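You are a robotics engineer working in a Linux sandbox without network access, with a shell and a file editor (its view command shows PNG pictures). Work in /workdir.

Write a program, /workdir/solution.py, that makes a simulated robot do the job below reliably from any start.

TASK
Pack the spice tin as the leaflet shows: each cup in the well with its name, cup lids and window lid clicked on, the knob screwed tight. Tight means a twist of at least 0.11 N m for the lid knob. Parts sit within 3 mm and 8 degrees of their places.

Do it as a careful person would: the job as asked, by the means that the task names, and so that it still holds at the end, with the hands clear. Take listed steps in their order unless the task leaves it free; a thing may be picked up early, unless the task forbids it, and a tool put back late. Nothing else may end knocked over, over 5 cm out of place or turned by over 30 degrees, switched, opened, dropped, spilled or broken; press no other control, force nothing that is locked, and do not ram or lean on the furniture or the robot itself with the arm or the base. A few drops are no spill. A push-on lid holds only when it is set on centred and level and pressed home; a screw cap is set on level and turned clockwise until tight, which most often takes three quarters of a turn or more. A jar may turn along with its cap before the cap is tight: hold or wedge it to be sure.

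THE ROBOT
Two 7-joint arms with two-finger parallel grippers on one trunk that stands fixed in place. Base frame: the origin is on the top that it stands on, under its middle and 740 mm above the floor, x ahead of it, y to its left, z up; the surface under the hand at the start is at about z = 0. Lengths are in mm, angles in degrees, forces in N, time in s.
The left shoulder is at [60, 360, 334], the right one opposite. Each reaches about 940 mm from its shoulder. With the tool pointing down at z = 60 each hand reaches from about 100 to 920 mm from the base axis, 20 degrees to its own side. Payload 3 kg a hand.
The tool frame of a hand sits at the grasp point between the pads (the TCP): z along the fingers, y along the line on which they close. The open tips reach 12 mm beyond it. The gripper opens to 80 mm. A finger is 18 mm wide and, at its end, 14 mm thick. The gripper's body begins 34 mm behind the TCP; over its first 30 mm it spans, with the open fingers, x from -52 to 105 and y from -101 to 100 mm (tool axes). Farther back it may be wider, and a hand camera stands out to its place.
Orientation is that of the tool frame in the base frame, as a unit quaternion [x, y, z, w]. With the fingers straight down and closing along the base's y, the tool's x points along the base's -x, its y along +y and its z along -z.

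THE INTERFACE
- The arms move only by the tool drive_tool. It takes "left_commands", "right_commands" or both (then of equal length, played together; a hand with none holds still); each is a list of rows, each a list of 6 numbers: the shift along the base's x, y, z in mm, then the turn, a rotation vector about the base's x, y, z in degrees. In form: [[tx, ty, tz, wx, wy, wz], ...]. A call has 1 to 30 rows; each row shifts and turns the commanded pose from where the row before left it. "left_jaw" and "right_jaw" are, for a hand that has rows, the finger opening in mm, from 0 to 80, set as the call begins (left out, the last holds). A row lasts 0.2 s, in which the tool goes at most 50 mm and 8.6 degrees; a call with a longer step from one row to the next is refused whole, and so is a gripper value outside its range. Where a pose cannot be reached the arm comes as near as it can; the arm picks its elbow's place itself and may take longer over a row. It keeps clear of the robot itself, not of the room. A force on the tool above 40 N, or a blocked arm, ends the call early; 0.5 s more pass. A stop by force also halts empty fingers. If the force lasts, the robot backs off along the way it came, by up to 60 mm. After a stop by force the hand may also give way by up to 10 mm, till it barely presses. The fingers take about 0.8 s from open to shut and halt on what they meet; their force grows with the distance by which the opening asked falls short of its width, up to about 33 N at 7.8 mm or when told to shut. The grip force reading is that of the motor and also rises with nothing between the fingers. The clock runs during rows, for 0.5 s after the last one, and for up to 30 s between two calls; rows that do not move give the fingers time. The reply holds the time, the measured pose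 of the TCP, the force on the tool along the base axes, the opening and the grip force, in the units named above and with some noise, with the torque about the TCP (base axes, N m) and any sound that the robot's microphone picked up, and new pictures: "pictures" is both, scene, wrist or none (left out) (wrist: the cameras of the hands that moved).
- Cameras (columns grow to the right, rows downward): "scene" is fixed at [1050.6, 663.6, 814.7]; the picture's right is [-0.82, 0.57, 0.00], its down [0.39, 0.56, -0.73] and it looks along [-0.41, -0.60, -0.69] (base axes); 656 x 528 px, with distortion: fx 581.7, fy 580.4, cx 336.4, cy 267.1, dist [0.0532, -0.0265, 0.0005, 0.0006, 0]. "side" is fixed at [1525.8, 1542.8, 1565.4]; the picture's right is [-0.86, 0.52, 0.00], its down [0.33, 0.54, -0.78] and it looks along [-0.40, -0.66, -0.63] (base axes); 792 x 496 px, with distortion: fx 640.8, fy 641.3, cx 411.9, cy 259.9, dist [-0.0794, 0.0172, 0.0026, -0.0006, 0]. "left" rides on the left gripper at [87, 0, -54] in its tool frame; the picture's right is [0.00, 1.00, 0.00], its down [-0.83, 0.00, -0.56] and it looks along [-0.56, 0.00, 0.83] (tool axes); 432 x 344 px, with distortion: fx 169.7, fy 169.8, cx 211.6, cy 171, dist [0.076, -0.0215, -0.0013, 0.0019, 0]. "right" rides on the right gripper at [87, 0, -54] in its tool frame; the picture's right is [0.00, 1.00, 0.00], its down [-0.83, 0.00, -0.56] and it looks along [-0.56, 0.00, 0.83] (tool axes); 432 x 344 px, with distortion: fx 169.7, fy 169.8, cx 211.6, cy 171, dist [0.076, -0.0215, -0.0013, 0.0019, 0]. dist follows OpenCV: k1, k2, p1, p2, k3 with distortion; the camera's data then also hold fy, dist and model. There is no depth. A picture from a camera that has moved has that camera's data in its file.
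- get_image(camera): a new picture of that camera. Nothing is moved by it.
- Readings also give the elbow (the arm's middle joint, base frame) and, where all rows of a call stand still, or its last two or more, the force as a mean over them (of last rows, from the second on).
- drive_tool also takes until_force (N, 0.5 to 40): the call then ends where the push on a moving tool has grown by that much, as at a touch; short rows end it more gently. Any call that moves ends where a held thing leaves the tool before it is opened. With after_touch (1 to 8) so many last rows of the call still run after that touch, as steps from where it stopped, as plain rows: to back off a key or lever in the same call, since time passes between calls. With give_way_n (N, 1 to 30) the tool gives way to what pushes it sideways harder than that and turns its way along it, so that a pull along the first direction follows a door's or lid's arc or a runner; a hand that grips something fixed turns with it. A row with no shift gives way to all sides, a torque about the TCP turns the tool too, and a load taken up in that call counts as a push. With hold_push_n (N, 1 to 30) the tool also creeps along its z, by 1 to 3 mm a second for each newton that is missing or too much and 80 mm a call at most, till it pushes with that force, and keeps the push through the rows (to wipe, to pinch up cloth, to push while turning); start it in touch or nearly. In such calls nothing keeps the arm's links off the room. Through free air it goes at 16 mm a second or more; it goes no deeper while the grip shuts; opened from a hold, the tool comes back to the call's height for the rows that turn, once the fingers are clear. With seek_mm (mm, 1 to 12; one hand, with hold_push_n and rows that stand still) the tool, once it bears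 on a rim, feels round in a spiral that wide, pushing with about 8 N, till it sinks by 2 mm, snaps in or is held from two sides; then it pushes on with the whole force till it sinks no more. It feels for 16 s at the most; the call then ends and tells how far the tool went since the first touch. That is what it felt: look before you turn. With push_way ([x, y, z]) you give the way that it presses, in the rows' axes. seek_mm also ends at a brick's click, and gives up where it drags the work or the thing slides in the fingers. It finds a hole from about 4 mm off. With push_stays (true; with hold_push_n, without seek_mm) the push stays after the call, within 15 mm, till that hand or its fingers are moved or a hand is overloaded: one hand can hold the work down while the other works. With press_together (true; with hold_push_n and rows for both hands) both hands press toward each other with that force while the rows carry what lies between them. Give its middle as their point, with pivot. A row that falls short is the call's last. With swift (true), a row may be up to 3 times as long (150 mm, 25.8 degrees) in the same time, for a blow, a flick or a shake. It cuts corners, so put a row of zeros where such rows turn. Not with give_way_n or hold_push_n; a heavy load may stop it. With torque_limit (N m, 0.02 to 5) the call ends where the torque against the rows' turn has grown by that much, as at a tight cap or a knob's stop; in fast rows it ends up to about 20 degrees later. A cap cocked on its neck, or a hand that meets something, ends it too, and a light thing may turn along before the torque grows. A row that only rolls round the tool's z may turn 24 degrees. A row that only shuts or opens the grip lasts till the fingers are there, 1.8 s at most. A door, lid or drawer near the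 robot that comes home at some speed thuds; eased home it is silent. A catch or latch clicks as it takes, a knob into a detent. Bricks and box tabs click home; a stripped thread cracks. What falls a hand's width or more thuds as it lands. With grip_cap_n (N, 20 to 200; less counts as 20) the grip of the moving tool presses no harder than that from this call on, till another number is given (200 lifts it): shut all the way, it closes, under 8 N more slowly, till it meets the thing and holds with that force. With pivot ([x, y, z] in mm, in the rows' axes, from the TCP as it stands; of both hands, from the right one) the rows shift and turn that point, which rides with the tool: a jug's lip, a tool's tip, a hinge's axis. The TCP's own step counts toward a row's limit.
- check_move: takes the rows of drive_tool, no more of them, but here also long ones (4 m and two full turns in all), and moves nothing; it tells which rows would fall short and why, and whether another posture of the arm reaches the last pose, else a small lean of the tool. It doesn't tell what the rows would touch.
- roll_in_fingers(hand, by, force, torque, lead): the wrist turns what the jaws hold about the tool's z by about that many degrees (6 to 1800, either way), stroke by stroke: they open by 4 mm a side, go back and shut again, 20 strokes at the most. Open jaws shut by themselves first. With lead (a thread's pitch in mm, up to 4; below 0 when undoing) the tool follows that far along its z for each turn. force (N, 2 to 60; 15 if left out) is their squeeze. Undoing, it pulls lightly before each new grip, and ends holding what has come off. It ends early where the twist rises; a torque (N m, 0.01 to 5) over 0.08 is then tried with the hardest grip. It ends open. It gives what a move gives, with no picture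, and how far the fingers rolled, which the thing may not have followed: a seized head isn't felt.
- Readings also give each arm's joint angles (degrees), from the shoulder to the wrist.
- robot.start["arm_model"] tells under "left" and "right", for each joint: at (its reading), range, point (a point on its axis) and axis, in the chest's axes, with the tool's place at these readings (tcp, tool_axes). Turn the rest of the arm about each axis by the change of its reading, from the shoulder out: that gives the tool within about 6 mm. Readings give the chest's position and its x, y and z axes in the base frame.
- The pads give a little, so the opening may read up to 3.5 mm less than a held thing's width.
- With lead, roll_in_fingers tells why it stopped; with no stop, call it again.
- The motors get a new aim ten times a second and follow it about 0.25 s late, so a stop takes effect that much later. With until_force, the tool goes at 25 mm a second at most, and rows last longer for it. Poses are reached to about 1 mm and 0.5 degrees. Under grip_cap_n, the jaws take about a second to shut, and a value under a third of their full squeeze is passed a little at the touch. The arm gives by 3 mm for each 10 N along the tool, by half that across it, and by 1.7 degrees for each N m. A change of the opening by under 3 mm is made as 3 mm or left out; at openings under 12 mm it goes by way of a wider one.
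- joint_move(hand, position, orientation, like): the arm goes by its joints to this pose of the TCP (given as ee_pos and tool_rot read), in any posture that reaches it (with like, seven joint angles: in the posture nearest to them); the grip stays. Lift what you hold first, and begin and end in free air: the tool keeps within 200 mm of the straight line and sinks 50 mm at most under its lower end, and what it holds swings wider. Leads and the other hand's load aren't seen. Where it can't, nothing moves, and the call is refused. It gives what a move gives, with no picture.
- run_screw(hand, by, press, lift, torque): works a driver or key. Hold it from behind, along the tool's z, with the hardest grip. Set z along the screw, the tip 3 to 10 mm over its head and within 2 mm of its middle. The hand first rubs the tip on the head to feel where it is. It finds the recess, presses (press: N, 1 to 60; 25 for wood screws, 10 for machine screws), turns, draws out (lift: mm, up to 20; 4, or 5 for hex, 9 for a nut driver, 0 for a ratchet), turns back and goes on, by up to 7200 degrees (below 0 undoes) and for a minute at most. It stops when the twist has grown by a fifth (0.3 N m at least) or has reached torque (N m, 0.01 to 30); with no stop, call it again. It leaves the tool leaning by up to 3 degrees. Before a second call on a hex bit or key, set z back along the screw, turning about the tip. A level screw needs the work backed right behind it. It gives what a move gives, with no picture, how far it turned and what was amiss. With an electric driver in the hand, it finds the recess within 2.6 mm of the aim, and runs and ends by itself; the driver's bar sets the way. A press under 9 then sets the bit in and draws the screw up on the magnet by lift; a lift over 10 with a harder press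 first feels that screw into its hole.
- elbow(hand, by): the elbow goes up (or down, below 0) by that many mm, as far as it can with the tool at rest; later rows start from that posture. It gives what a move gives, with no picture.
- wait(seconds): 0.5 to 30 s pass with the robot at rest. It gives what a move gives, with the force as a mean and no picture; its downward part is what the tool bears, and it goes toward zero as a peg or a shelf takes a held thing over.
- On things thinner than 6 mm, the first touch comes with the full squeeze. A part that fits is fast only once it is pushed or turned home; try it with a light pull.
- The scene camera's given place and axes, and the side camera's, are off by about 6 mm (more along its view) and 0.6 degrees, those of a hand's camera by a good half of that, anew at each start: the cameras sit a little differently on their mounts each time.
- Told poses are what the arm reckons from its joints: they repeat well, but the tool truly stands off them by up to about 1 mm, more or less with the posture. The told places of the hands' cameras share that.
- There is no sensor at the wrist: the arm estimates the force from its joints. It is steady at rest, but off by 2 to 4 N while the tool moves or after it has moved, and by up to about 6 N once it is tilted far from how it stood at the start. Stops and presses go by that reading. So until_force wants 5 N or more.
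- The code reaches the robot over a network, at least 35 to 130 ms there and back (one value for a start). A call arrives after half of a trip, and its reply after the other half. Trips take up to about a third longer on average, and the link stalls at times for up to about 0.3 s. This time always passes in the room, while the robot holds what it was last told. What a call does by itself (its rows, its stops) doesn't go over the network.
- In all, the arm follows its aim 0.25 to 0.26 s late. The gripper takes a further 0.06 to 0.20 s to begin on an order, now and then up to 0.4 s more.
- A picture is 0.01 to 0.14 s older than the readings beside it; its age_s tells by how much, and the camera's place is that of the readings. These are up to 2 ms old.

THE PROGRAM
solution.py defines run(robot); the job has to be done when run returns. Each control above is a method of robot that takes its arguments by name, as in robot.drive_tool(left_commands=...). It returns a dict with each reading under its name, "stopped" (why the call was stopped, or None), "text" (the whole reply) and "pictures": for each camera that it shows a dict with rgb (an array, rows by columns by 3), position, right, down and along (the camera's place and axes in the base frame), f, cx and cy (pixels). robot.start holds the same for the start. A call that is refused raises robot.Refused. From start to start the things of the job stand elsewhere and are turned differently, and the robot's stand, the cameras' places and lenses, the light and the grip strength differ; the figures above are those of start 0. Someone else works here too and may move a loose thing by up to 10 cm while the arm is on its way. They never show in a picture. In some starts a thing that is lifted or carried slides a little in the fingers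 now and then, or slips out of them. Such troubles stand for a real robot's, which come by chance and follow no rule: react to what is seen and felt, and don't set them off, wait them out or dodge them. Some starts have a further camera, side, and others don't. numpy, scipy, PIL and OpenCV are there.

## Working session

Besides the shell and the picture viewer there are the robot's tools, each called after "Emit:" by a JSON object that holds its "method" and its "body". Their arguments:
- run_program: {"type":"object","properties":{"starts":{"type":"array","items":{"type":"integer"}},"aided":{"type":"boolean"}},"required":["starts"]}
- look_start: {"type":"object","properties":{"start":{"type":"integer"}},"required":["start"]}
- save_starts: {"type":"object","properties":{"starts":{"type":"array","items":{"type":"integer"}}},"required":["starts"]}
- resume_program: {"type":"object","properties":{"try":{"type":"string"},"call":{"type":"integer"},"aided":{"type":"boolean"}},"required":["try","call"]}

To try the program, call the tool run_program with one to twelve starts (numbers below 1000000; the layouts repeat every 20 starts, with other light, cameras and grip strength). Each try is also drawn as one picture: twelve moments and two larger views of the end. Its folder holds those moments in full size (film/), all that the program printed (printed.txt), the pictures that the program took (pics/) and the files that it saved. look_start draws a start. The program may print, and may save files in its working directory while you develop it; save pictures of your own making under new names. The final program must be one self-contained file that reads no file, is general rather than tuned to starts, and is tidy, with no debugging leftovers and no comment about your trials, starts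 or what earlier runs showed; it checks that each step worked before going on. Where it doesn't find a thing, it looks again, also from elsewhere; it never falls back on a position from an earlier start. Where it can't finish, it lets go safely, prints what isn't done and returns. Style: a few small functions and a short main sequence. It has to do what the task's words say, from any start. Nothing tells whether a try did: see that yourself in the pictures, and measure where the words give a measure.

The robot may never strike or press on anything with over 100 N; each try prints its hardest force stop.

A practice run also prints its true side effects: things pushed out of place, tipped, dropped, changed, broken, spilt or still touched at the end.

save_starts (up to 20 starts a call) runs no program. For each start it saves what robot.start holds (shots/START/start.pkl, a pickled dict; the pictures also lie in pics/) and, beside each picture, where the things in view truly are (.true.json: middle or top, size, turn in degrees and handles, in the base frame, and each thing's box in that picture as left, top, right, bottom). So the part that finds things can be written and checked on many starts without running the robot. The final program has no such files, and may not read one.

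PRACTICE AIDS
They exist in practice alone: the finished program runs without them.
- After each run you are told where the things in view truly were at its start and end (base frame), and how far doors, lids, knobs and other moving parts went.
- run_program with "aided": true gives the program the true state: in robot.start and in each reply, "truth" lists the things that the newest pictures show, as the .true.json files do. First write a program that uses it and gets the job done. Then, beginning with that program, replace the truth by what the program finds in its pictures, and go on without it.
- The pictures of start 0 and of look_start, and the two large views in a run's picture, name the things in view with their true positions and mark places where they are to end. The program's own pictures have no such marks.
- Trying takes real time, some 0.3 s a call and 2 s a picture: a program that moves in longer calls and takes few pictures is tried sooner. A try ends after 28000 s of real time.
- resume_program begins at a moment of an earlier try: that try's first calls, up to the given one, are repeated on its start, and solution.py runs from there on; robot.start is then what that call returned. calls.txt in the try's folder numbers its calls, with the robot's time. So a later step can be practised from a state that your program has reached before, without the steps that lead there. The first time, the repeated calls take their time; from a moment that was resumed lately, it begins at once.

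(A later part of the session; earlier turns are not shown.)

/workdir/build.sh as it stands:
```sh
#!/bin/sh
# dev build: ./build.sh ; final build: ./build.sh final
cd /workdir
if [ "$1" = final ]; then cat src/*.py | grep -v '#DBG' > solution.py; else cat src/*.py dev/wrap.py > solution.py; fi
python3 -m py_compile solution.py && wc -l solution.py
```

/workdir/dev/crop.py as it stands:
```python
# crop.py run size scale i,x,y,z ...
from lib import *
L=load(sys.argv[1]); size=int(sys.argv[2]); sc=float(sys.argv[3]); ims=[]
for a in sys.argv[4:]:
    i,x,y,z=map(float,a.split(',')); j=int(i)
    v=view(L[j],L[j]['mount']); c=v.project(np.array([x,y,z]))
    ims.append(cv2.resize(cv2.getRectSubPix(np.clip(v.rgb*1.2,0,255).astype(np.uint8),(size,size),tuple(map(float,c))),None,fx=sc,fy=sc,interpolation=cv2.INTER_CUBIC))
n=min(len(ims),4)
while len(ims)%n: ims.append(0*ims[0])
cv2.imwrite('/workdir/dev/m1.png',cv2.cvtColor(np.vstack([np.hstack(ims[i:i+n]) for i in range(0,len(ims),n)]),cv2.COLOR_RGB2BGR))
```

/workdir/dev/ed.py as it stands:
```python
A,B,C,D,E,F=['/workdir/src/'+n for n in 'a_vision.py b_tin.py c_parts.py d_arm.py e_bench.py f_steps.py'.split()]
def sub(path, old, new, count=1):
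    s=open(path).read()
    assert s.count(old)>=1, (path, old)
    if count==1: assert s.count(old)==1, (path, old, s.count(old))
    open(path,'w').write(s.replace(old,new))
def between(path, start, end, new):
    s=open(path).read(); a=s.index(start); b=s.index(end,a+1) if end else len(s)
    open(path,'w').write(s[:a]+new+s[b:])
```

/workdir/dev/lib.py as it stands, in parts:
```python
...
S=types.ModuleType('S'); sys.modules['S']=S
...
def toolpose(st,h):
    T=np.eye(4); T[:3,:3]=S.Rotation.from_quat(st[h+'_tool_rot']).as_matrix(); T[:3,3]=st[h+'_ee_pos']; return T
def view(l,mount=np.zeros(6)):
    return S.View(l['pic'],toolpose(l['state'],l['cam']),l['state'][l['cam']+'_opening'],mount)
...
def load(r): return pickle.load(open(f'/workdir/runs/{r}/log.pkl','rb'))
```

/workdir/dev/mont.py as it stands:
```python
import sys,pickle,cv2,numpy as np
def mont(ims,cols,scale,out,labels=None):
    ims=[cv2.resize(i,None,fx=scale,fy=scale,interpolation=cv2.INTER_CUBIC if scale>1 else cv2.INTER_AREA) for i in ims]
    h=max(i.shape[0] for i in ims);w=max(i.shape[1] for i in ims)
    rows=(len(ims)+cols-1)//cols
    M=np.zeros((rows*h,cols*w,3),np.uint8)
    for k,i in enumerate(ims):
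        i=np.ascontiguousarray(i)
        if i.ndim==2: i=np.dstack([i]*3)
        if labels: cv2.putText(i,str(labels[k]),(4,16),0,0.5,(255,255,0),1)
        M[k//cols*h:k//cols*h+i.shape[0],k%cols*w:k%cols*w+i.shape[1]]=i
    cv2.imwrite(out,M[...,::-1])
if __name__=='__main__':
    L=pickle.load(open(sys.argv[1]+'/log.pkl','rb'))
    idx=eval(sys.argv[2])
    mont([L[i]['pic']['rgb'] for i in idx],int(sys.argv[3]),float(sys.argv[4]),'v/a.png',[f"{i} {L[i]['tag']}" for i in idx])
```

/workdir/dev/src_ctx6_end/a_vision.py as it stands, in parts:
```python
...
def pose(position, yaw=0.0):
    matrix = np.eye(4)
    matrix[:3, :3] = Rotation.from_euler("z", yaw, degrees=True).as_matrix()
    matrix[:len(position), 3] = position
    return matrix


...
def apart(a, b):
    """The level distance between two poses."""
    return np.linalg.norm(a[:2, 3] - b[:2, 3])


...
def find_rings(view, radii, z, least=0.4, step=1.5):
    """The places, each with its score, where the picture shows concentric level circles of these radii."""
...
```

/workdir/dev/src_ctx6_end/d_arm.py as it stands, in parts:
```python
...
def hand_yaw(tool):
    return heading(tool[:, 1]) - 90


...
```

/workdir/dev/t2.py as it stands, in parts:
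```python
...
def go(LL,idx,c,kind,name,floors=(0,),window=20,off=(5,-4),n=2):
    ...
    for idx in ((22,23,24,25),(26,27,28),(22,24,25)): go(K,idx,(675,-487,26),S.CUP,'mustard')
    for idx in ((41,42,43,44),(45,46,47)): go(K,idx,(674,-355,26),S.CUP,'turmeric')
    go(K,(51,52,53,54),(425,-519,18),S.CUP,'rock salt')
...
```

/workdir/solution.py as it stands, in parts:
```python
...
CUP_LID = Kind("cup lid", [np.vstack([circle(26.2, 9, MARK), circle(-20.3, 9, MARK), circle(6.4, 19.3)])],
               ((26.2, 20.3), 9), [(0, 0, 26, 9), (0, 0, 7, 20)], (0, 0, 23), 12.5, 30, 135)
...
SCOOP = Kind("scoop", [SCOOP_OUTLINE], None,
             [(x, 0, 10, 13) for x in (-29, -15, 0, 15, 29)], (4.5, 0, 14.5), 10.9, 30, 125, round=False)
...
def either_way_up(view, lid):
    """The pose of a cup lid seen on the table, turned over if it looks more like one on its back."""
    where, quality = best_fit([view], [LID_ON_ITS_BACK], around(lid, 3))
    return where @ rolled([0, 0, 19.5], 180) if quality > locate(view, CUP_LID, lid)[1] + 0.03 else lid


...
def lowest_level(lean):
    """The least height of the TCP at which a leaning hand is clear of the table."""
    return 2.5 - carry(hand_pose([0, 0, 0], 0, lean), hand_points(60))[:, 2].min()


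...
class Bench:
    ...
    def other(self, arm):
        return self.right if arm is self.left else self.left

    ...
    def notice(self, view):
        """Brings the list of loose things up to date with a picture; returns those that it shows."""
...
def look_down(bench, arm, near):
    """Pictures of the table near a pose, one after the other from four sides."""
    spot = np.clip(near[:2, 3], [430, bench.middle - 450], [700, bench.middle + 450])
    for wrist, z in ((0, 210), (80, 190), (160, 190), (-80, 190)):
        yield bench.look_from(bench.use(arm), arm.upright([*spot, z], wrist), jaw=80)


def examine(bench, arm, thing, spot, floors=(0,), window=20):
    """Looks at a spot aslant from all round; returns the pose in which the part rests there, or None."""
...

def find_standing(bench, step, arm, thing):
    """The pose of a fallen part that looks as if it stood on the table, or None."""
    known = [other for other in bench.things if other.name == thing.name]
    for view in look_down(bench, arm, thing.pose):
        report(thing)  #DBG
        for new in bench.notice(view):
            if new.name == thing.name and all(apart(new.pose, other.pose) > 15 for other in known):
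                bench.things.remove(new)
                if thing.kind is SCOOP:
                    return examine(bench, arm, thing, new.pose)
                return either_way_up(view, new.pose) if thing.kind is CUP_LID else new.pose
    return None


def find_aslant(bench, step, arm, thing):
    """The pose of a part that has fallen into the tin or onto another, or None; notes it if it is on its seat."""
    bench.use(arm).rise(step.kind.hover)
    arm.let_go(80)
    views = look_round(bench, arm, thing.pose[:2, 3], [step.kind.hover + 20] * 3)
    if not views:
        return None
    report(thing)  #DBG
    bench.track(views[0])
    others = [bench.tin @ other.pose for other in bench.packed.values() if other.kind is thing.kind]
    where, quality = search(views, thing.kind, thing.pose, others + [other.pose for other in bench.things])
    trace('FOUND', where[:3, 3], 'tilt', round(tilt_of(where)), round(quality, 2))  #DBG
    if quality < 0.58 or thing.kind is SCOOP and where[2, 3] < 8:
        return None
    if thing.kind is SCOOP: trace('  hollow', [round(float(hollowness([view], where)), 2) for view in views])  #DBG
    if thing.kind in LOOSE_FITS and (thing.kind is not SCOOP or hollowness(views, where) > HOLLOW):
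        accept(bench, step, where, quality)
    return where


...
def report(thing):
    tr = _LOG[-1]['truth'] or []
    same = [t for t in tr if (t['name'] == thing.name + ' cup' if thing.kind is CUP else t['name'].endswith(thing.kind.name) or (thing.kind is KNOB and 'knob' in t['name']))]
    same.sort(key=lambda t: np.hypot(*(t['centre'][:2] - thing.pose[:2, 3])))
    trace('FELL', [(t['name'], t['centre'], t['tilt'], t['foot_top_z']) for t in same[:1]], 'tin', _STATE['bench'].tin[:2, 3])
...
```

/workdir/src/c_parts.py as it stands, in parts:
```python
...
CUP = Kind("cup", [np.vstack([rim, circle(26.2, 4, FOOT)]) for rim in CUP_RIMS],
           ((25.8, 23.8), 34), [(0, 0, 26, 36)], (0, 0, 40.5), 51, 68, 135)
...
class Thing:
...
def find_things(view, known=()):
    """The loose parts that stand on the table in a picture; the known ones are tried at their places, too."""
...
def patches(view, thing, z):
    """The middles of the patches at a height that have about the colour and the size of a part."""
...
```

```bash
cd /workdir && python3 dev/crop.py 044_start54 130 3 23,663,-226,18 24,663,-226,18 25,663,-226,18 26,663,-226,18 && cp dev/m1.png dev/m2.png && python3 dev/crop.py 044_start55 130 3 35,700,-270,18 36,700,-270,18 37,700,-270,18 38,700,-270,18 && python3 -c "
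import cv2,numpy as np
a,b=cv2.imread('dev/m2.png'),cv2.imread('dev/m1.png'); cv2.imwrite('dev/m1.png',np.vstack([a,b]))"; cat > dev/t7.py <<'EOF'
from t2 import *
for r,idx,c,name in (('044_start54',(23,24,25,26),(663,-226,18),'turmeric'),('044_start55',(35,36,37,38),(700,-270,18),'mint')):
    L=load(r)
    for i in idx:
        v=view(L[i],L[i]['mount'])
        print(i,[(t.name,t.pose[:2,3].round(),round(float(t.score),2)) for t in S.find_things(v) if S.apart(t.pose,S.pose(c))<30], [p.round() for p in S.patches(v,S.Thing(S.CUP,name,None),18)], [(round(float(s),2),np.round(m)) for s,m in S.find_rings(v,*S.CUP.rings,least=0.3) if np.hypot(*(np.array(m)-c[:2]))<30])
    go(L,idx,c,S.CUP,name,n=3)
EOF
python3 dev/t7.py
```

```text
23 [('salt', array([ 663., -226.]), 0.8)] [] [(0.96, array([ 664., -225.]))]
24 [('salt', array([ 663., -226.]), 0.81)] [] [(0.93, array([ 664., -226.]))]
25 [('salt', array([ 663., -227.]), 0.75)] [] [(0.8, array([ 663., -226.]))]
26 [('salt', array([ 664., -226.]), 0.67)] [] [(0.65, array([ 664., -224.]))]
turmeric (23, 24, 25, 26) (663, -226, 18) 0.6:   [ 664. -226.   18.] [ 0. -0. -1.] 0 0.74 |  [ 664. -226.   18.] [0. 0. 1.] 0 0.59 |  [ 666. -230.   26.] [ 0.6 -0.8  0. ] 36 0.19 |
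35 [('salt', array([ 700., -270.]), 0.83)] [] [(0.97, array([ 700., -269.])), (0.41, array([ 675., -278.]))]
36 [('salt', array([ 700., -270.]), 0.8)] [array([445., -84.])] [(0.95, array([ 700., -269.]))]
37 [('salt', array([ 700., -270.]), 0.75)] [] [(0.89, array([ 700., -268.]))]
38 [('salt', array([ 699., -270.]), 0.66)] [] [(0.77, array([ 699., -269.]))]
mint (35, 36, 37, 38) (700, -270, 18) 0.6:   [ 700. -270.   18.] [ 0. -0. -1.] 0 0.71 |  [ 700. -270.   18.] [0. 0. 1.] 0 0.51 |  [ 696. -272.   26.] [-0.7 -0.7  0. ] -48 0.2 |
```

View /workdir/dev/m1.png

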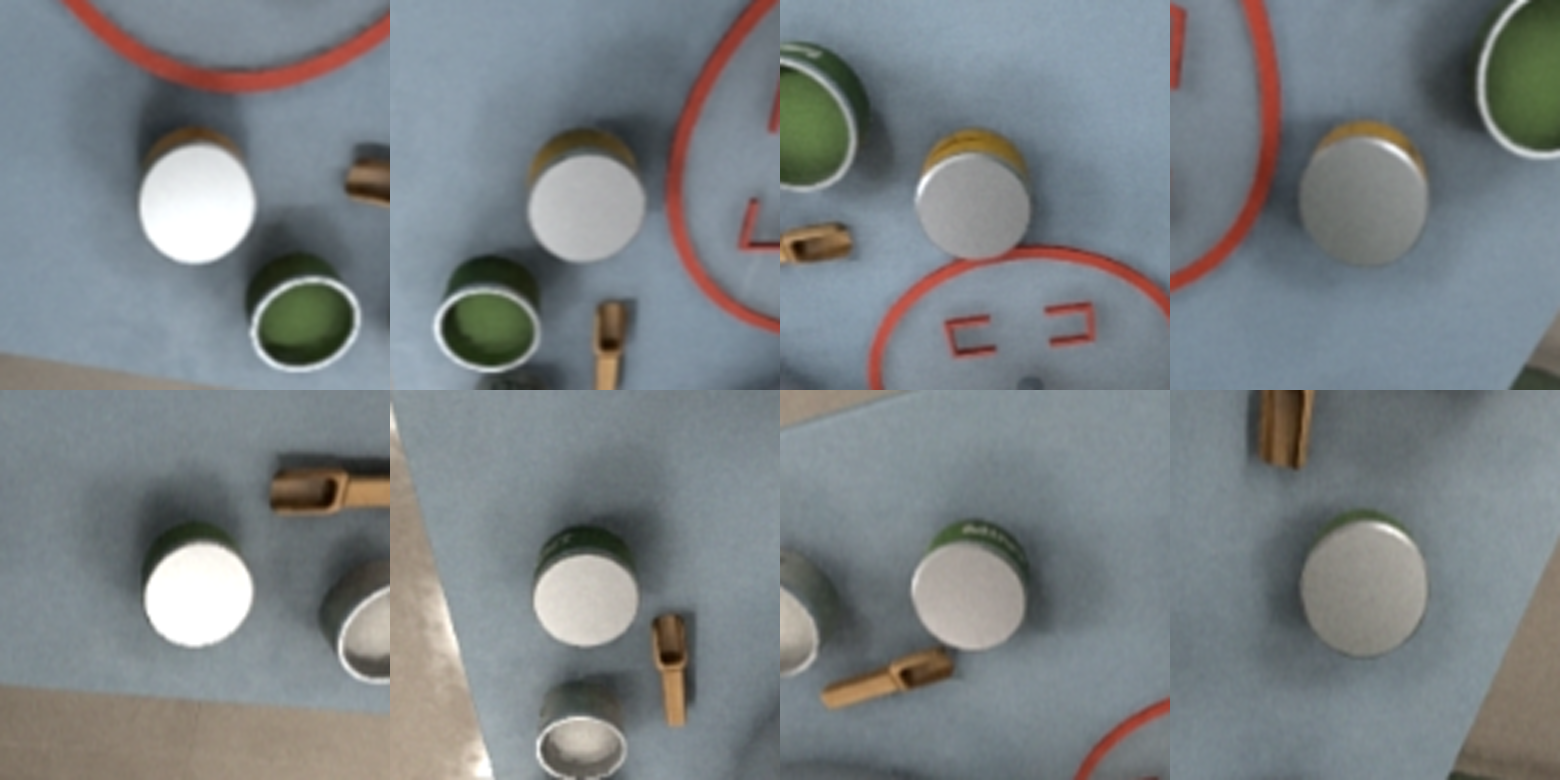

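```bash
cd /workdir/dev && cat > e1.py <<'EOF'
from ed import *
between(F,'def find_standing(','def find_aslant(','''def find_standing(bench, step, arm, thing):
    """The pose of a fallen part that looks as if it stood on the table, as a cup on its head does; or None."""
    known = list(bench.things)
    for view in look_down(bench, arm, thing.pose):
        report(thing)  #DBG
        for new in [new for new in bench.notice(view) if new.kind is thing.kind]:
            if any(other.name == new.name and apart(new.pose, other.pose) < 15 for other in known):
                continue
            known.append(new)
            if new.name == thing.name and thing.kind is not SCOOP:
                where = either_way_up(view, new.pose) if thing.kind is CUP_LID else new.pose
            else:
                where = examine(bench, arm, thing, new.pose)
            if where is not None and (new.name == thing.name or where[2, 2] < 0):
                bench.things.remove(new)
                return where
    return None


''')
EOF
python3 e1.py; cd ..; ./build.sh && cat dev/tiptest.py >> solution.py && python3 -m py_compile solution.py; python3 - <<'EOF'
import sys; sys.path.insert(0,'dev')
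from lib import *
print([(l,round(S.lowest_level(l),1)) for l in S.LEANS])
EOF
```

```text
1771 solution.py
[(-48, np.float64(44.2)), (-30, np.float64(17.8)), (-15, np.float64(16.9)), (0, np.float64(15.0)), (25, np.float64(17.6)), (40, np.float64(17.9)), (50, np.float64(17.4)), (58, np.float64(22.8))]
```

Emit:
{"method": "run_program", "body": {"starts": [54,55], "aided": true}}

```text
start 54: the program ran to its end; ended at 1251 s after 677 calls; force stops 0; side effects: st cap6 is still touched; picture: runs/045_start54/film.png
truly, at the start (base frame, mm): spice tin middle [491.0, 3.0, 41.0], turned 87.0 degrees; turmeric cup middle [680.0, -237.0, 18.0], turned 64.0 degrees; chilli cup middle [562.0, -474.0, 18.0], turned -172.0 degrees; mint cup middle [710.0, -160.0, 18.0], turned 90.0 degrees; cumin cup middle [714.0, 6.0, 18.0], turned 107.0 degrees; salt cup middle [702.0, -79.0, 18.0], turned -7.0 degrees; mustard cup middle [714.0, -388.0, 18.0], turned -154.0 degrees; rock salt cup middle [408.0, -400.0, 18.0], turned -90.0 degrees; inner lid middle [520.0, -235.0, 10.0], turned 90.0 degrees; spice scoop middle [644.0, -117.0, 7.0], turned 90.0 degrees; spice scoop middle [652.0, 283.0, 7.0], turned -70.0 degrees; cup lid middle [706.0, 93.0, 10.0], turned 78.0 degrees; cup lid middle [699.0, 195.0, 10.0], turned -90.0 degrees; cup lid middle [574.0, 490.0, 10.0], turned 161.0 degrees; cup lid middle [711.0, 416.0, 10.0], turned 41.0 degrees; cup lid middle [429.0, 539.0, 10.0], turned -54.0 degrees
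truly, at the end (base frame, mm): spice tin middle [495.0, 0.0, 41.0], turned 86.0 degrees; turmeric cup middle [496.0, 1.0, 22.0], turned 176.0 degrees; chilli cup middle [500.0, 66.0, 22.0], turned -85.0 degrees; mint cup middle [440.0, 37.0, 22.0], turned -119.0 degrees; cumin cup middle [435.0, -28.0, 22.0], turned 4.0 degrees; salt cup middle [489.0, -64.0, 22.0], turned 8.0 degrees; mustard cup middle [549.0, -35.0, 22.0], turned 168.0 degrees; rock salt cup middle [554.0, 30.0, 22.0], turned -114.0 degrees; inner lid middle [520.0, -235.0, 10.0], turned 90.0 degrees; spice scoop middle [643.0, -117.0, 7.0], turned 89.0 degrees; spice scoop middle [652.0, 283.0, 7.0], turned -70.0 degrees; cup lid middle [496.0, 1.0, 44.0], turned 144.0 degrees; cup lid middle [500.0, 66.0, 44.0], turned 1.0 degrees; cup lid middle [574.0, 490.0, 10.0], turned 161.0 degrees; cup lid middle [711.0, 416.0, 10.0], turned 41.0 degrees; cup lid middle [429.0, 539.0, 10.0], turned -54.0 degrees
29s] NOINJECT salt ValueError('min() iterable argument is empty')
[420 p105 796s] INJECT mustard [ 713.2 -389.8   75.6] 68
[424 p106 803s] FELL [('mustard cup', [713.0, -360.0, 18.0], 180, [0.0, 36.0])] tin [492.5   2.7]
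[432 p110 819s] FELL [('mustard cup', [713.0, -360.0, 18.0], 180, [0.0, 36.0])] tin [492.5   2.7]
[432 p110 819s] TIPPED [ 712.  -359.3    0. ] 4 (array([ 712. , -360.3,   18. ]), array([ 0., -0., -1.])) 0.49
[439 p110 840s] STOP stopped in row 24 (right hand): the arm was blocked (upper arm on something outside); the commanded pose is now the measured one 2
Trying another way, as the right arm was stopped on its way.
[442 p111 845s] FELL [] tin [492.5   2.7]
[450 p115 861s] FELL [] tin [492.5   2.7]
[450 p115 861s] TIPPED [ 715.8 -418.8    0. ] 4 (array([ 715.8, -418.8,   18. ]), array([ 0., -0., -1.])) 0.48
[463 p116 891s] FELL [('mustard cup', [694.0, -405.0, 26.0], 90, [-8.0, 61.0])] tin [492.5   2.7]
[465 p117 895s] FELL [('mustard cup', [694.0, -405.0, 26.0], 90, [-8.0, 61.0])] tin [492.5   2.7]
[467 p118 900s] FELL [('mustard cup', [694.0, -405.0, 26.0], 90, [-8.0, 61.0])] tin [492.5   2.7]
[470 p119 908s] FELL [('mustard cup', [694.0, -405.0, 26.0], 90, [-8.0, 61.0])] tin [492.5   2.7]
[477 p122 918s] FELL [('mustard cup', [694.0, -405.0, 26.0], 90, [-8.0, 61.0])] tin [492.5   2.7]
[477 p122 918s] FOUND [ 698.6 -400.6    6.1] tilt 24 0.43
[485 p126 954s] FELL [('mustard cup', [694.0, -405.0, 26.0], 90, [-8.0, 61.0])] tin [492.5   2.7]
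[485 p126 954s] TIPPED [ 588.  -569.4    0. ] 1 (array([ 578. , -570.4,   30.3]), array([-0.3, -0.9,  0.4])) 0.27
[494 p130 974s] FELL [('mustard cup', [694.0, -405.0, 26.0], 90, [-8.0, 61.0])] tin [492.5   2.7]
[494 p130 974s] TIPPED [ 696.6 -408.2    0. ] 4 (array([ 693.6, -406.2,   26.2]), array([-0.2, -1. ,  0. ])) 0.34
[509 p131 1004s] FELL [('mustard cup', [655.0, -333.0, 18.0], 0, [0.0, 36.0])] tin [492.5   2.7]
[661 p152 1233s] STOP stopped in row 8 (left hand): the arm was blocked (forearm on something outside); the commanded pose is now the measured one 3
Trying another way, as the left arm was stopped on its way.
Trying another way, as the left arm does not get to its place.
Trying another way, as the left arm does not get to its place.
Stopped: the left arm does not get to its place.
Not done: mint lid, cumin lid, salt lid, mustard lid, rock salt lid, inner lid, first scoop, second scoop, window lid, knob
While clearing away: the left arm does not get to its place
[677 p152 1250s] END 9 3

start 55: the program ran to its end; ended at 576 s after 328 calls; force stops 0; side effects: none; picture: runs/045_start55/film.png
truly, at the start (base frame, mm): spice tin middle [504.0, -101.0, 41.0], turned 93.0 degrees; turmeric cup middle [703.0, -330.0, 18.0], turned 88.0 degrees; chilli cup middle [676.0, -526.0, 18.0], turned -30.0 degrees; mint cup middle [712.0, -248.0, 18.0], turned 96.0 degrees; cumin cup middle [726.0, -87.0, 18.0], turned -157.0 degrees; salt cup middle [711.0, -173.0, 18.0], turned 89.0 degrees; mustard cup middle [696.0, -417.0, 18.0], turned -169.0 degrees; rock salt cup middle [540.0, -533.0, 18.0], turned -99.0 degrees; inner lid middle [497.0, -375.0, 10.0], turned 2.0 degrees; spice scoop middle [655.0, -202.0, 7.0], turned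 95.0 degrees; spice scoop middle [664.0, 23.0, 7.0], turned 94.0 degrees; cup lid middle [729.0, -5.0, 10.0], turned 82.0 degrees; cup lid middle [695.0, 140.0, 10.0], turned -112.0 degrees; cup lid middle [698.0, 242.0, 10.0], turned 41.0 degrees; cup lid middle [728.0, 332.0, 10.0], turned -82.0 degrees; cup lid middle [647.0, 456.0, 10.0], turned 165.0 degrees
truly, at the end (base frame, mm): spice tin middle [508.0, -102.0, 41.0], turned 94.0 degrees; turmeric cup middle [508.0, -102.0, 22.0], turned 62.0 degrees; chilli cup middle [503.0, -37.0, 22.0], turned 54.0 degrees; mint cup middle [448.0, -73.0, 22.0], turned -140.0 degrees; cumin cup middle [452.0, -139.0, 22.0], turned 19.0 degrees; salt cup middle [512.0, -168.0, 22.0], turned -173.0 degrees; mustard cup middle [668.0, -515.0, 31.0], turned -126.0 degrees; rock salt cup middle [540.0, -533.0, 18.0], turned -99.0 degrees; inner lid middle [497.0, -375.0, 10.0], turned 2.0 degrees; spice scoop middle [655.0, -202.0, 7.0], turned 95.0 degrees; spice scoop middle [664.0, 23.0, 7.0], turned 94.0 degrees; cup lid middle [729.0, -5.0, 10.0], turned 82.0 degrees; cup lid middle [695.0, 140.0, 10.0], turned -112.0 degrees; cup lid middle [698.0, 242.0, 10.0], turned 41.0 degrees; cup lid middle [728.0, 332.0, 10.0], turned -82.0 degrees; cup lid middle [647.0, 456.0, 10.0], turned 165.0 degrees
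[59 p22 106s] NOINJECT turmeric ValueError('min() iterable argument is empty')
[128 p34 212s] INJECT mint [ 699.6 -303.1   75. ] 75
[132 p35 218s] FELL [('mint cup', [700.0, -311.0, 26.0], 90, [-11.0, 63.0])] tin [ 503.4 -101. ]
[134 p36 223s] FELL [('mint cup', [700.0, -311.0, 26.0], 90, [-11.0, 63.0])] tin [ 503.4 -101. ]
[136 p37 227s] FELL [('mint cup', [700.0, -311.0, 26.0], 90, [-11.0, 63.0])] tin [ 503.4 -101. ]
[139 p38 236s] FELL [('mint cup', [700.0, -311.0, 26.0], 90, [-11.0, 63.0])] tin [ 503.4 -101. ]
[147 p42 251s] FELL [('mint cup', [700.0, -311.0, 26.0], 90, [-11.0, 63.0])] tin [ 503.4 -101. ]
[147 p42 251s] TIPPED [ 710.9 -172.2    0. ] 4 (array([ 710.9, -172.2,   18. ]), array([0., 0., 1.])) 0.4
[154 p45 261s] FELL [('mint cup', [700.0, -311.0, 26.0], 90, [-11.0, 63.0])] tin [ 503.4 -101. ]
[154 p45 261s] FOUND [ 702.9 -301.9   21.8] tilt 2 0.18
[164 p50 299s] FELL [('mint cup', [700.0, -311.0, 26.0], 90, [-11.0, 63.0])] tin [503.9 -99.8]
[164 p50 299s] TIPPED [ 704.1 -311.2    0. ] 4 (array([ 699.1, -309.2,   26.2]), array([0., 1., 0.])) 0.42
[175 p51 324s] FELL [('mint cup', [701.0, -297.0, 18.0], 0, [0.0, 36.0])] tin [503.9 -99.8]
[237 p63 423s] STOP stopped in row 12 (right hand): the arm was blocked (forearm on something outside); the commanded pose is now the measured one 1
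Trying another way, as the right arm was stopped on its way.
[278 p70 484s] SLIP mustard [ 695.6 -417.3  132.9] thud
[280 p71 488s] FELL [('mustard cup', [668.0, -515.0, 31.0], 65, [-4.0, 65.0])] tin [ 507.7 -102.3]
Stopped: no mustard is to be seen on the table.
Not done: mustard, rock salt, turmeric lid, chilli lid, mint lid, cumin lid, salt lid, mustard lid, rock salt lid, inner lid, first scoop, second scoop, window lid, knob
[328 p93 576s] END 5 1
```

```bash
cd /workdir; grep -v "FELL\|second\|width\|press\|  base\|entry\|survey" runs/045_start54/trace.txt | cut -c1-210 | head -150
```

```text
[13 p5 22s] calibrated [ 2.5  1.1  0.1 -0.3  0.1  0.1] 0.9018492176386913 5
[35 p15 67s] calibrated [ 1.   1.9  5.9 -0.1  0.6  0.4] 0.8972766364070712 5
[48 p21 96s]  fetch turmeric right yaw 30 plain True [ 683.  -235.1] [(array([ 680.4, -236.6]), 0.92)]
[56 p22 105s]   take turmeric [ 679.9 -237.    40.5] short 0.3 [ 679.5 -237.1   40.8]
[61 p22 118s] INJECT turmeric [ 681.4 -236.6   80.9] 80
[73 p27 143s] TIPPED [ 667.6 -228.2    0. ] 4 (array([ 667.6, -228.2,   18. ]), array([ 0., -0., -1.])) 0.71
[73 p27 143s]   right right [ 665.5 -230.3   23.2] yaw 45 lean 30 58 29.787509698436082 51
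[79 p27 158s]   aside [ 700.  -259.1   29.8]
[100 p34 201s]   track [ 774.3 -174. ] 106.5 0.15 first 0.0 333.2
[100 p34 201s] FOUND [ 703.9 -255.7   -0.5] tilt 7 0.3
[110 p39 241s] TIPPED [ 713.  -253.4    0. ] 4 (array([ 705. , -250.4,   26.2]), array([-0.6,  0.8,  0. ])) 0.66
[110 p39 241s]   right right [ 703.2 -248.    31.4] yaw -54 lean 30 50 25.92351755613916 51
[116 p39 259s]   aside [ 700.  -259.1   25.9]
[124 p41 274s]  fetch turmeric right yaw 0 plain True [ 697.  -254.5] [(array([ 697. , -254.7]), 0.93)]
[130 p43 283s]  fetch turmeric right yaw 70 plain True [ 697.  -254.7] []
[134 p45 289s]  fetch turmeric right yaw 90 plain True [ 669.4 -332.6] [(array([ 669.2, -332.6]), 0.91)]
[139 p46 295s]   take turmeric [ 669.5 -332.8   40.5] short 0.4 [ 669.7 -333.    40.9]
[145 p47 307s]   hold [ 0.1 -0.1  0.9] tilt 0.5 0.82
[145 p47 307s]   track [492.1   3. ] 87.3 0.72 first 0.71 0.0
[152 p47 317s]   set [491.7   2.9  44. ] gap -0.6 [492.4   3.   48.9] 0.1 
[158 p49 324s]   inspect turmeric [0.7 0.1 0.7] rise 1.2 turn 0.0 1.0
[160 p50 329s]  fetch chilli right yaw 30 plain False [ 562.9 -473.8] [(array([ 561.8, -474.1]), 0.91)]
[166 p51 336s]   take chilli [ 561.5 -474.1   43. ] short 0.2 [ 561.3 -473.4   43.2]
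[167 p51 338s]   aside [ 560.1 -439.1   43.2]
[174 p52 350s]  fetch chilli right yaw 0 plain True [ 560.  -439.1] [(array([ 561. , -438.9]), 0.9)]
[179 p53 357s]   take chilli [ 560.8 -439.    40.5] short 0.3 [ 561.2 -439.6   40.8]
[185 p54 369s]   hold [ 0.2  0.  -0.2] tilt 0.1 0.84
[185 p54 369s]   track [492.4   2.8] 87.2 0.86 first 0.86 0.0
[192 p54 379s]   set [495.6  68.9  45. ] gap 0.2 [496.   69.3  49.7] -0.4 
[198 p56 387s]   inspect chilli [ 0.4 -1.   0.2] rise 1.5 turn -0.0 0.99
[200 p57 392s]  fetch mint right yaw 50 plain True [ 709.9 -158.6] [(array([ 710.6, -159.6]), 0.93)]
[208 p58 401s]   take mint [ 710.4 -159.9   40.5] short 0.6 [ 710.3 -159.7   41.1]
[213 p58 414s] INJECT mint [ 710.4 -160.5   75. ] 75
[225 p63 438s] TIPPED [ 688.2 -158.6    0. ] 4 (array([ 688.2, -158.6,   18. ]), array([ 0., -0., -1.])) 0.65
[225 p63 438s]   right right [ 691.8 -162.2   22.8] yaw -45 lean 58 48 44.24612285921896 51
[243 p68 470s] TIPPED [ 688.3 -158.7    0. ] 4 (array([ 688.3, -158.7,   18. ]), array([ 0., -0., -1.])) 0.64
[243 p68 470s]   right right [ 689.7 -163.6   22.8] yaw -75 lean 58 48 44.24612285921896 51
[263 p73 504s] TIPPED [ 688.4 -158.9    0. ] 4 (array([ 688.4, -158.9,   18. ]), array([ 0., -0., -1.])) 0.67
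[263 p73 504s]   right right [ 689.9 -161.5   23.2] yaw -240 lean 30 58 29.79281906274032 51
[268 p73 517s]   aside [ 720.  -199.1   29.8]
[288 p80 558s]   track [ 796.8 -185.9] 152.1 0.11 first 0.0 358.2
[288 p80 558s] FOUND [ 727.1 -199.6    1.7] tilt 12 0.3
[298 p85 598s] TIPPED [ 730.6 -203.     0. ] 4 (array([ 723.6, -201. ,   26.2]), array([ 0.5, -0.9,  0. ])) 0.6
[298 p85 598s]   right right [ 725.1 -203.6   31.4] yaw -240 lean 30 50 25.92351755613916 51
[306 p85 613s]   aside [ 720.  -199.1   25.9]
[308 p85 618s] STOP stopped in row 7 (right hand): the arm was blocked (forearm on something outside); the commanded pose is now the measured one 1
[314 p87 628s]  fetch mint right yaw 20 plain True [ 722.4 -202.5] [(array([ 722.3, -202.6]), 0.92)]
[322 p88 637s]   take mint [ 722.  -203.    40.5] short 0.1 [ 721.7 -203.9   40.6]
[328 p89 650s]   hold [-1.  -0.   1.2] tilt 0.2 0.82
[328 p89 650s]   track [492.5   3.3] 87.4 0.79 first 0.78 0.0
[333 p89 658s]   set [436.5  39.1  43.4] gap 0.1 [436.2  39.3  49.6] -0.1 
[339 p91 666s]   inspect mint [-0.2  0.2  0.7] rise 1.7 turn -0.0 0.96
[342 p92 673s]  fetch cumin left yaw -50 plain True [713.6   7.4] [(array([714.8,   7. ]), 0.88)]
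[350 p93 683s]   take cumin [714.6   7.2  40.5] short 0.0 [714.1   7.4  40.5]
[356 p94 694s]   hold [-0.3 -0.   0.8] tilt 0.4 0.84
[356 p94 694s]   track [492.6   4.1] 87.4 0.78 first 0.78 0.0
[361 p94 702s]   set [434.  -26.3  43.7] gap -0.5 [434.  -26.2  49. ] 1.9 
[367 p96 710s]   inspect cumin [0.2 0.8 1. ] rise 2.6 turn 0.0 0.87
[370 p97 718s]  fetch salt right yaw 40 plain True [703.2 -77.5] [(array([703. , -78.6]), 0.88)]
[375 p98 724s]   take salt [702.4 -79.   40.5] short -0.3 [701.9 -78.7  40.2]
[377 p98 729s] NOINJECT salt ValueError('min() iterable argument is empty')
[377 p98 729s]   aside [719.8 -59.3  40.2]
[384 p99 740s]  fetch salt right yaw 70 plain True [720.  -59.1] [(array([720.4, -57.8]), 0.86)]
[390 p100 748s]   take salt [720.2 -58.8  40.5] short -0.7 [719.9 -58.3  39.8]
[396 p101 757s]   hold [-0.7 -0.1  0.8] tilt 0.5 0.68
[396 p101 757s]   track [492.5   2.7] 86.6 0.75 first 0.74 0.0
[402 p101 766s]   set [488.5 -62.3  43. ] gap -0.2 [488.  -62.3  49.3] 1.6 
[408 p103 773s]   inspect salt [-0.6  1.1  0.6] rise 1.2 turn 0.0 0.91
[410 p104 777s]  fetch mustard right yaw 20 plain True [ 714.9 -388.4] [(array([ 714.7, -388.3]), 0.91)]
[415 p105 784s]   take mustard [ 714.2 -388.5   40.5] short -1.0 [ 713.6 -388.5   39.5]
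[420 p105 796s] INJECT mustard [ 713.2 -389.8   75.6] 68
[432 p110 819s] TIPPED [ 712.  -359.3    0. ] 4 (array([ 712. , -360.3,   18. ]), array([ 0., -0., -1.])) 0.49
[432 p110 819s]   right right [ 714.6 -355.9   22.8] yaw 60 lean 58 48 44.24612285921896 51
[438 p110 834s]   aside [ 700.  -339.1   44.2]
[439 p110 840s] STOP stopped in row 24 (right hand): the arm was blocked (upper arm on something outside); the commanded pose is now the measured one 2
[450 p115 861s] TIPPED [ 715.8 -418.8    0. ] 4 (array([ 715.8, -418.8,   18. ]), array([ 0., -0., -1.])) 0.48
[450 p115 861s]   right right [ 718.4 -414.4   22.8] yaw 60 lean 58 48 44.24612285921896 51
[457 p115 877s]   aside [ 700.  -379.1   44.2]
[477 p122 918s]   track [ 844.6 -449.7] 107.3 0.06 first 0.0 573.2
[477 p122 918s] FOUND [ 698.6 -400.6    6.1] tilt 24 0.43
[485 p126 954s] TIPPED [ 588.  -569.4    0. ] 1 (array([ 578. , -570.4,   30.3]), array([-0.3, -0.9,  0.4])) 0.27
[494 p130 974s] TIPPED [ 696.6 -408.2    0. ] 4 (array([ 693.6, -406.2,   26.2]), array([-0.2, -1. ,  0. ])) 0.34
[494 p130 974s]   right right [ 693.6 -406.2   32.2] yaw 78 lean 0 58 31.689457420753833 51
[502 p130 990s]   aside [ 660.  -339.1   31.7]
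[511 p132 1007s]  fetch mustard right yaw 0 plain True [ 655.5 -333.4] [(array([ 655.4, -333.4]), 0.9)]
[518 p133 1015s]   take mustard [ 655.2 -333.7   40.5] short -0.6 [ 655.7 -333.8   39.9]
[524 p134 1026s]   hold [ 0.2 -0.  -0.8] tilt 0.5 0.81
[524 p134 1026s]   track [492.1   3. ] 87.2 0.67 first 0.65 0.0
[531 p134 1036s]   set [547.6 -32.7  44.7] gap 0.6 [547.8 -32.1  50.1] -1.3 
[537 p136 1044s]   inspect mustard [-0.1  0.4  0.3] rise 1.5 turn -0.0 0.97
[539 p137 1048s]  fetch rock salt right yaw 20 plain False [ 406.7 -399.5] [(array([ 408.1, -399.8]), 0.88)]
[547 p138 1058s]   take rock salt [ 407.9 -399.7   43. ] short 0.4 [ 407.8 -399.5   43.4]
[548 p138 1059s]   aside [ 460.  -399.2   43.4]
[555 p139 1072s]  fetch rock salt right yaw -50 plain True [ 460.  -399.1] [(array([ 459.8, -399.3]), 0.72)]
[557 p140 1075s]  fetch rock salt right yaw -90 plain True [ 459.8 -399.3] [(array([ 460.4, -399.6]), 0.73)]
[559 p141 1081s]  fetch rock salt right yaw 50 plain True [ 460.4 -399.6] [(array([ 460.3, -399.1]), 0.9)]
[567 p142 1090s]   take rock salt [ 460.2 -399.3   40.5] short -0.4 [ 460.2 -399.6   40.1]
[573 p143 1103s]   hold [-0.6 -0.1  0.7] tilt 0.3 0.83
[573 p143 1103s]   track [492.2   2.8] 87.3 0.74 first 0.74 0.0
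[580 p143 1113s]   set [550.9  33.2  43.4] gap 0.3 [551.3  33.5  49.8] -1.9 
[586 p145 1120s]   inspect rock salt [0.7 0.8 0.8] rise 2.3 turn 0.0 1.0
[589 p146 1128s]  fetch turmeric lid left yaw -40 plain True [706.4  94.9] [(array([706.9,  95.2]), 0.92)]
[597 p147 1137s]   take cup lid [706.4  95.2  23. ] short -0.9 [705.9  95.2  22.1]
[603 p148 1148s]   hold [-0.2 -0.  -0. ] tilt 0.3 0.76
[603 p148 1148s]   track [493.2   4.3] 87.3 0.7 first 0.7 0.0
[610 p148 1159s]   set [493.9   4.6  56.4] gap 1.5 [494.    4.2  57.9] -0.6 
[622 p149 1171s]  fetch chilli lid left yaw -30 plain True [698.9 196.5] [(array([698.6, 196.8]), 0.92)]
[629 p150 1180s]   take cup lid [698.7 196.7  23. ] short -0.5 [698.3 197.   22.5]
[635 p151 1191s]   hold [ 0.3  0.1 -0.1] tilt 0.2 0.69
[635 p151 1191s]   track [493.2   4. ] 87.5 0.8 first 0.8 0.0
[642 p151 1201s]   set [496.5  68.6  56.9] gap 0.7 [496.8  68.5  57.6] 1.4 
[661 p152 1233s] STOP stopped in row 8 (left hand): the arm was blocked (forearm on something outside); the commanded pose is now the measured one 3
[661 p152 1233s]   aside [679.1 154.3  16. ]
[665 p152 1238s]   aside [677.6 154.7  16. ]
[669 p152 1242s]   aside [679.7 154.2  16. ]
[673 p152 1246s]   aside [679.6 154.2  16. ]
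[677 p152 1250s] END 9 3
```

```bash
cd /workdir && grep -v "second\|width\|press\|  base\|entry\|survey" runs/045_start55/trace.txt | cut -c1-210 | sed -n '22,80p'
```

```text
[132 p35 218s] FELL [('mint cup', [700.0, -311.0, 26.0], 90, [-11.0, 63.0])] tin [ 503.4 -101. ]
[134 p36 223s] FELL [('mint cup', [700.0, -311.0, 26.0], 90, [-11.0, 63.0])] tin [ 503.4 -101. ]
[136 p37 227s] FELL [('mint cup', [700.0, -311.0, 26.0], 90, [-11.0, 63.0])] tin [ 503.4 -101. ]
[139 p38 236s] FELL [('mint cup', [700.0, -311.0, 26.0], 90, [-11.0, 63.0])] tin [ 503.4 -101. ]
[147 p42 251s] FELL [('mint cup', [700.0, -311.0, 26.0], 90, [-11.0, 63.0])] tin [ 503.4 -101. ]
[147 p42 251s] TIPPED [ 710.9 -172.2    0. ] 4 (array([ 710.9, -172.2,   18. ]), array([0., 0., 1.])) 0.4
[154 p45 261s] FELL [('mint cup', [700.0, -311.0, 26.0], 90, [-11.0, 63.0])] tin [ 503.4 -101. ]
[154 p45 261s]   track [503.9 -99.8] 95.4 0.59 first 0.59 0.0
[154 p45 261s] FOUND [ 702.9 -301.9   21.8] tilt 2 0.18
[164 p50 299s] FELL [('mint cup', [700.0, -311.0, 26.0], 90, [-11.0, 63.0])] tin [503.9 -99.8]
[164 p50 299s] TIPPED [ 704.1 -311.2    0. ] 4 (array([ 699.1, -309.2,   26.2]), array([0., 1., 0.])) 0.42
[164 p50 299s]   right right [ 699.1 -304.6   30. ] yaw 90 lean 50 30 27.262944320726515 51
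[169 p50 312s]   aside [ 700.  -302.8   27.3]
[175 p51 324s] FELL [('mint cup', [701.0, -297.0, 18.0], 0, [0.0, 36.0])] tin [503.9 -99.8]
[177 p52 326s]  fetch mint right yaw 20 plain True [ 701.  -296.4] [(array([ 701. , -296.2]), 0.93)]
[183 p53 333s]   take mint [ 700.6 -296.2   40.5] short 0.6 [ 700.2 -296.1   41.1]
[189 p54 345s]   hold [-0.5  0.2  0.9] tilt 0.3 0.78
[189 p54 345s]   track [ 503.3 -101. ] 92.9 0.82 first 0.82 0.0
[193 p54 352s]   set [444.6 -70.8  44.2] gap 0.4 [444.7 -70.4  49.9] -2.1 
[199 p56 359s]   inspect mint [-0.5  0.6  0.8] rise 2.1 turn -0.0 0.99
[201 p57 362s]  fetch cumin right yaw 40 plain True [726.4 -85. ] [(array([726.2, -86.4]), 0.93)]
[207 p58 370s]   take cumin [725.8 -86.6  40.5] short -0.1 [725.3 -86.6  40.4]
[213 p59 383s]   hold [-1.   0.  -0.3] tilt 1.3 0.82
[213 p59 383s]   track [ 503.1 -100.8] 92.9 0.82 first 0.82 0.0
[217 p59 390s]   set [ 448.  -136.5   44.7] gap 0.2 [ 448.3 -136.2   49.7] -1.8 
[223 p61 398s]   inspect cumin [-0.7 -0.2  0.3] rise 1.3 turn 0.0 0.99
[225 p62 403s]  fetch salt right yaw 30 plain True [ 711.  -172.5] [(array([ 711.5, -172. ]), 0.86)]
[233 p63 412s]   take salt [ 710.5 -172.3   40.5] short -0.5 [ 710.4 -172.7   40. ]
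[237 p63 423s] STOP stopped in row 12 (right hand): the arm was blocked (forearm on something outside); the commanded pose is now the measured one 1
[237 p63 423s]   aside [ 700.  -303.1   40. ]
[243 p64 433s]  fetch salt right yaw 46 plain True [ 700.  -302.8] [(array([ 701.2, -300.8]), 0.88)]
[248 p65 439s]   take salt [ 701.1 -301.3   40.5] short 0.1 [ 701.4 -301.8   40.6]
[254 p66 448s]   hold [-1.1  0.   0.9] tilt 0.8 0.61
[254 p66 448s]   track [ 507.7 -102.3] 92.9 0.77 first 0.77 0.0
[258 p66 456s]   set [ 511.1 -168.4   44.6] gap -0.4 [ 511.1 -168.1   49.1] -1.3 
[264 p68 463s]   inspect salt [0.1 0.3 1.2] rise 2.1 turn 0.0 0.9
[266 p69 466s]  fetch mustard right yaw 20 plain True [ 695.4 -417.1] [(array([ 695.7, -416.7]), 0.92)]
[274 p70 475s]   take mustard [ 695.4 -416.7   40.5] short -0.5 [ 695.4 -416.5   40. ]
[278 p70 484s] SLIP mustard [ 695.6 -417.3  132.9] thud
[280 p71 488s] FELL [('mustard cup', [668.0, -515.0, 31.0], 65, [-4.0, 65.0])] tin [ 507.7 -102.3]
[282 p72 491s]  fetch mustard right yaw -20 plain True [ 539.5 -532.8] []
[328 p93 576s] END 5 1
```

```bash
cd /workdir && cat > dev/t7.py <<'EOF'
from lib import *
for r,idx in (('045_start54',(21,22,23,28,35,40,41,47,58,59,64,69,74,75,81,85,86,87,89,105,106,110,111,116,131,132,134,151,152)),('045_start55',(33,34,35,50,51,52,54,59,62,63,64,66))):
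    L=load(r); print(r)
    for i in idx:
        s=L[i]['state']; h=L[i]['cam']
        print(i,L[i]['n'],h,np.round(s[h+'_ee_pos']),'yaw',round(S.hand_yaw(toolpose(s,h))),'elbow',np.round(s[h+'_elbow']),np.round(s[h+'_joint angles']))
print([ (j['range']) for j in pickle.load(open(glob.glob('shots/*/start.pkl')[0],'rb'))['arm_model']['right']['joints']] if 0 else pickle.load(open(glob.glob('shots/*/start.pkl')[0],'rb'))['arm_model']['right'])
EOF
python3 dev/t7.py
```

```text
045_start54
21 48 right [ 684. -235.  135.] yaw 30 elbow [ 293. -369.  563.] [-10.  32.  23. 108. -17.  44.  -8.]
22 51 right [ 681. -236.   58.] yaw 30 elbow [ 323. -366.  527.] [ -7.  40.  19. 107. -21.  37.  -5.]
23 65 right [ 681. -236.  210.] yaw 11 elbow [ 260. -357.  593.] [ -8.  24.  21. 107. -10.  52.   7.]
28 86 right [ 700. -259.  210.] yaw 9 elbow [ 263. -319.  587.] [ 13.  25.  -5. 103.   3.  52.  -1.]
35 102 right [ 700. -259.  210.] yaw 9 elbow [ 262. -324.  588.] [ 11.  24.  -2. 104.   2.  52.  -1.]
40 122 right [ 700. -259.  210.] yaw 9 elbow [ 260. -308.  587.] [ 19.  25. -11. 104.   6.  52.  -4.]
41 124 right [ 698. -254.  135.] yaw 0 elbow [ 285. -291.  561.] [ 22.  32. -13. 105.  10.  44.   3.]
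47 145 right [492.   2. 134.] yaw 27 elbow [ 194. -234.  604.] [ 46.  20.  -6. 124.   4.  36.  10.]
58 203 right [ 711. -160.   58.] yaw 50 elbow [ 324. -266.  502.] [ 21.  44.  -4.  95.   5.  41. -36.]
59 217 right [ 700. -161.  209.] yaw 18 elbow [ 264. -266.  572.] [ 30.  29. -15.  97.   9.  55.  -6.]
64 235 right [ 688. -158.  211.] yaw 17 elbow [ 255. -263.  578.] [ 33.  28. -17. 100.  10.  54.  -6.]
69 255 right [ 689. -158.  211.] yaw 17 elbow [ 261. -285.  580.] [ 22.  27.  -5. 100.   3.  54.  -1.]
74 274 right [ 701. -199.  210.] yaw 14 elbow [ 257. -257.  573.] [ 37.  29. -26. 100.  16.  55. -10.]
75 276 right [ 700. -199.  190.] yaw -266 elbow [ 268. -281.  573.] [ 25.  28. -13. 101.   8.  51. -85.]
81 290 right [ 701. -199.  210.] yaw 14 elbow [ 257. -262.  575.] [ 35.  29. -24. 100.  14.  54.  -9.]
85 298 right [ 769. -194.  135.] yaw -167 elbow [ 339. -320.  499.] [   5.   45.   11.   81.  -10.   54. -175.]
86 312 right [ 700. -200.  210.] yaw 14 elbow [ 247. -218.  561.] [ 51.  34. -44.  99.  28.  58. -17.]
87 314 right [ 723. -202.  134.] yaw 20 elbow [ 285. -210.  518.] [ 44.  44. -37.  94.  31.  53. -24.]
89 328 right [437.  39. 135.] yaw -213 elbow [ 167. -222.  610.] [  57.   18.  -11.  128.    6.   35. -105.]
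105 413 right [ 714. -388.   58.] yaw 20 elbow [ 329. -289.  506.] [ 23.  45. -27. 101.  30.  41. -41.]
106 424 right [ 700. -390.  210.] yaw -3 elbow [ 265. -290.  578.] [ 33.  29. -40. 104.  23.  54. -14.]
110 432 right [ 752. -359.  134.] yaw -180 elbow [ 321. -356.  531.] [   2.   38.   -2.   92.    2.   50. -181.]
111 442 right [ 700. -360.  211.] yaw 0 elbow [ 262. -242.  562.] [ 47.  36. -54. 104.  34.  58. -21.]
116 463 right [ 700. -379.  211.] yaw -2 elbow [ 265. -252.  564.] [ 44.  35. -53. 104.  33.  57. -20.]
131 509 right [ 660. -338.  210.] yaw 2 elbow [ 230. -198.  561.] [ 63.  39. -68. 112.  43.  59. -28.]
132 511 right [ 655. -334.  135.] yaw 0 elbow [ 252. -184.  531.] [ 58.  44. -60. 114.  50.  53. -29.]
134 524 right [548. -34. 135.] yaw -34 elbow [ 121. -104.  528.] [ 93.  46. -64. 116.  53.  54.  34.]
151 635 left [497.  69. 135.] yaw 62 elbow [193. 273. 619.] [ 33.  14.   1. 132.   0.  33.  95.]
152 653 left [725. 279. 135.] yaw -7 elbow [307. 342. 547.] [ 3. 35.  5. 99. -4. 46.  2.]
045_start55
33 118 right [ 712. -247.  135.] yaw 50 elbow [ 306. -366.  548.] [ -8.  35.  20. 101. -16.  46. -30.]
34 121 right [ 712. -247.   58.] yaw 50 elbow [ 335. -364.  511.] [ -6.  43.  17. 100. -18.  39. -29.]
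35 132 right [ 700. -303.  210.] yaw 5 elbow [ 263. -361.  590.] [ -5.  24.  11. 105.  -5.  52.   3.]
50 164 right [ 744. -309.  136.] yaw -176 elbow [ 323. -459.  500.] [ -33.   49.   46.   92.  -40.   57. -158.]
51 175 right [ 700. -302.  210.] yaw 5 elbow [ 267. -399.  583.] [-22.  27.  31. 104. -17.  53.  11.]
52 177 right [ 701. -297.  135.] yaw 20 elbow [ 297. -409.  553.] [-21.  35.  30. 105. -23.  46.  -0.]
54 189 right [445. -73. 135.] yaw -205 elbow [ 242. -396.  603.] [-36.  27.  69. 139. -42.  39. -89.]
59 213 right [ 449. -136.  134.] yaw -147 elbow [ 240. -473.  582.] [ -55.   36.   80.  143.  -55.   45. -145.]
62 225 right [ 710. -172.  135.] yaw 30 elbow [ 323. -369.  527.] [-12.  41.  32.  96. -27.  51.   2.]
63 228 right [ 712. -172.   58.] yaw 30 elbow [ 348. -363.  488.] [ -8.  49.  28.  94. -30.  44.   4.]
64 243 right [ 700. -302.  135.] yaw 46 elbow [ 297. -432.  547.] [-28.  37.  37. 105. -30.  48. -23.]
66 254 right [ 507. -167.  135.] yaw -267 elbow [ 219. -397.  617.] [-39.  20.  59. 139. -31.  35. -47.]
{'at': [4.8, 1.37, 2.22, 117.24, 0.02, 61.51, 6.93], 'range': [[-164.0, 164.0], [-99.0, 99.0], [-164.0, 164.0], [6.0, 174.0], [-164.0, 164.0], [-33.0, 179.0], [-209.0, 119.0]], 'point': [[60.0, -360.0, 0.0], [60.0, -360.0, 0.0], [67.5, -359.4, 315.9], [149.4, -349.3, 314.0], [523.2, -303.1, 202.5], [523.2, -303.1, 202.5], [610.3, -292.3, 95.3]], 'axis': [[0.0, 0.0, 1.0], [-0.0837, 0.9965, 0.0], [0.0239, 0.002, 0.9997], [-0.1222, 0.9925, 0.0009], [0.8713, 0.1077, -0.4789], [-0.122, 0.9925, 0.0013], [-0.0022, 0.001, -1.0]], 'slides': [False, False, False, False, False, False, False], 'tcp': [610.1, -292.2, -4.7], 'tool_axes': [[-1.0, -0.0013, 0.0022], [-0.0013, 1.0, 0.001], [-0.0022, 0.001, -1.0]]}
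```

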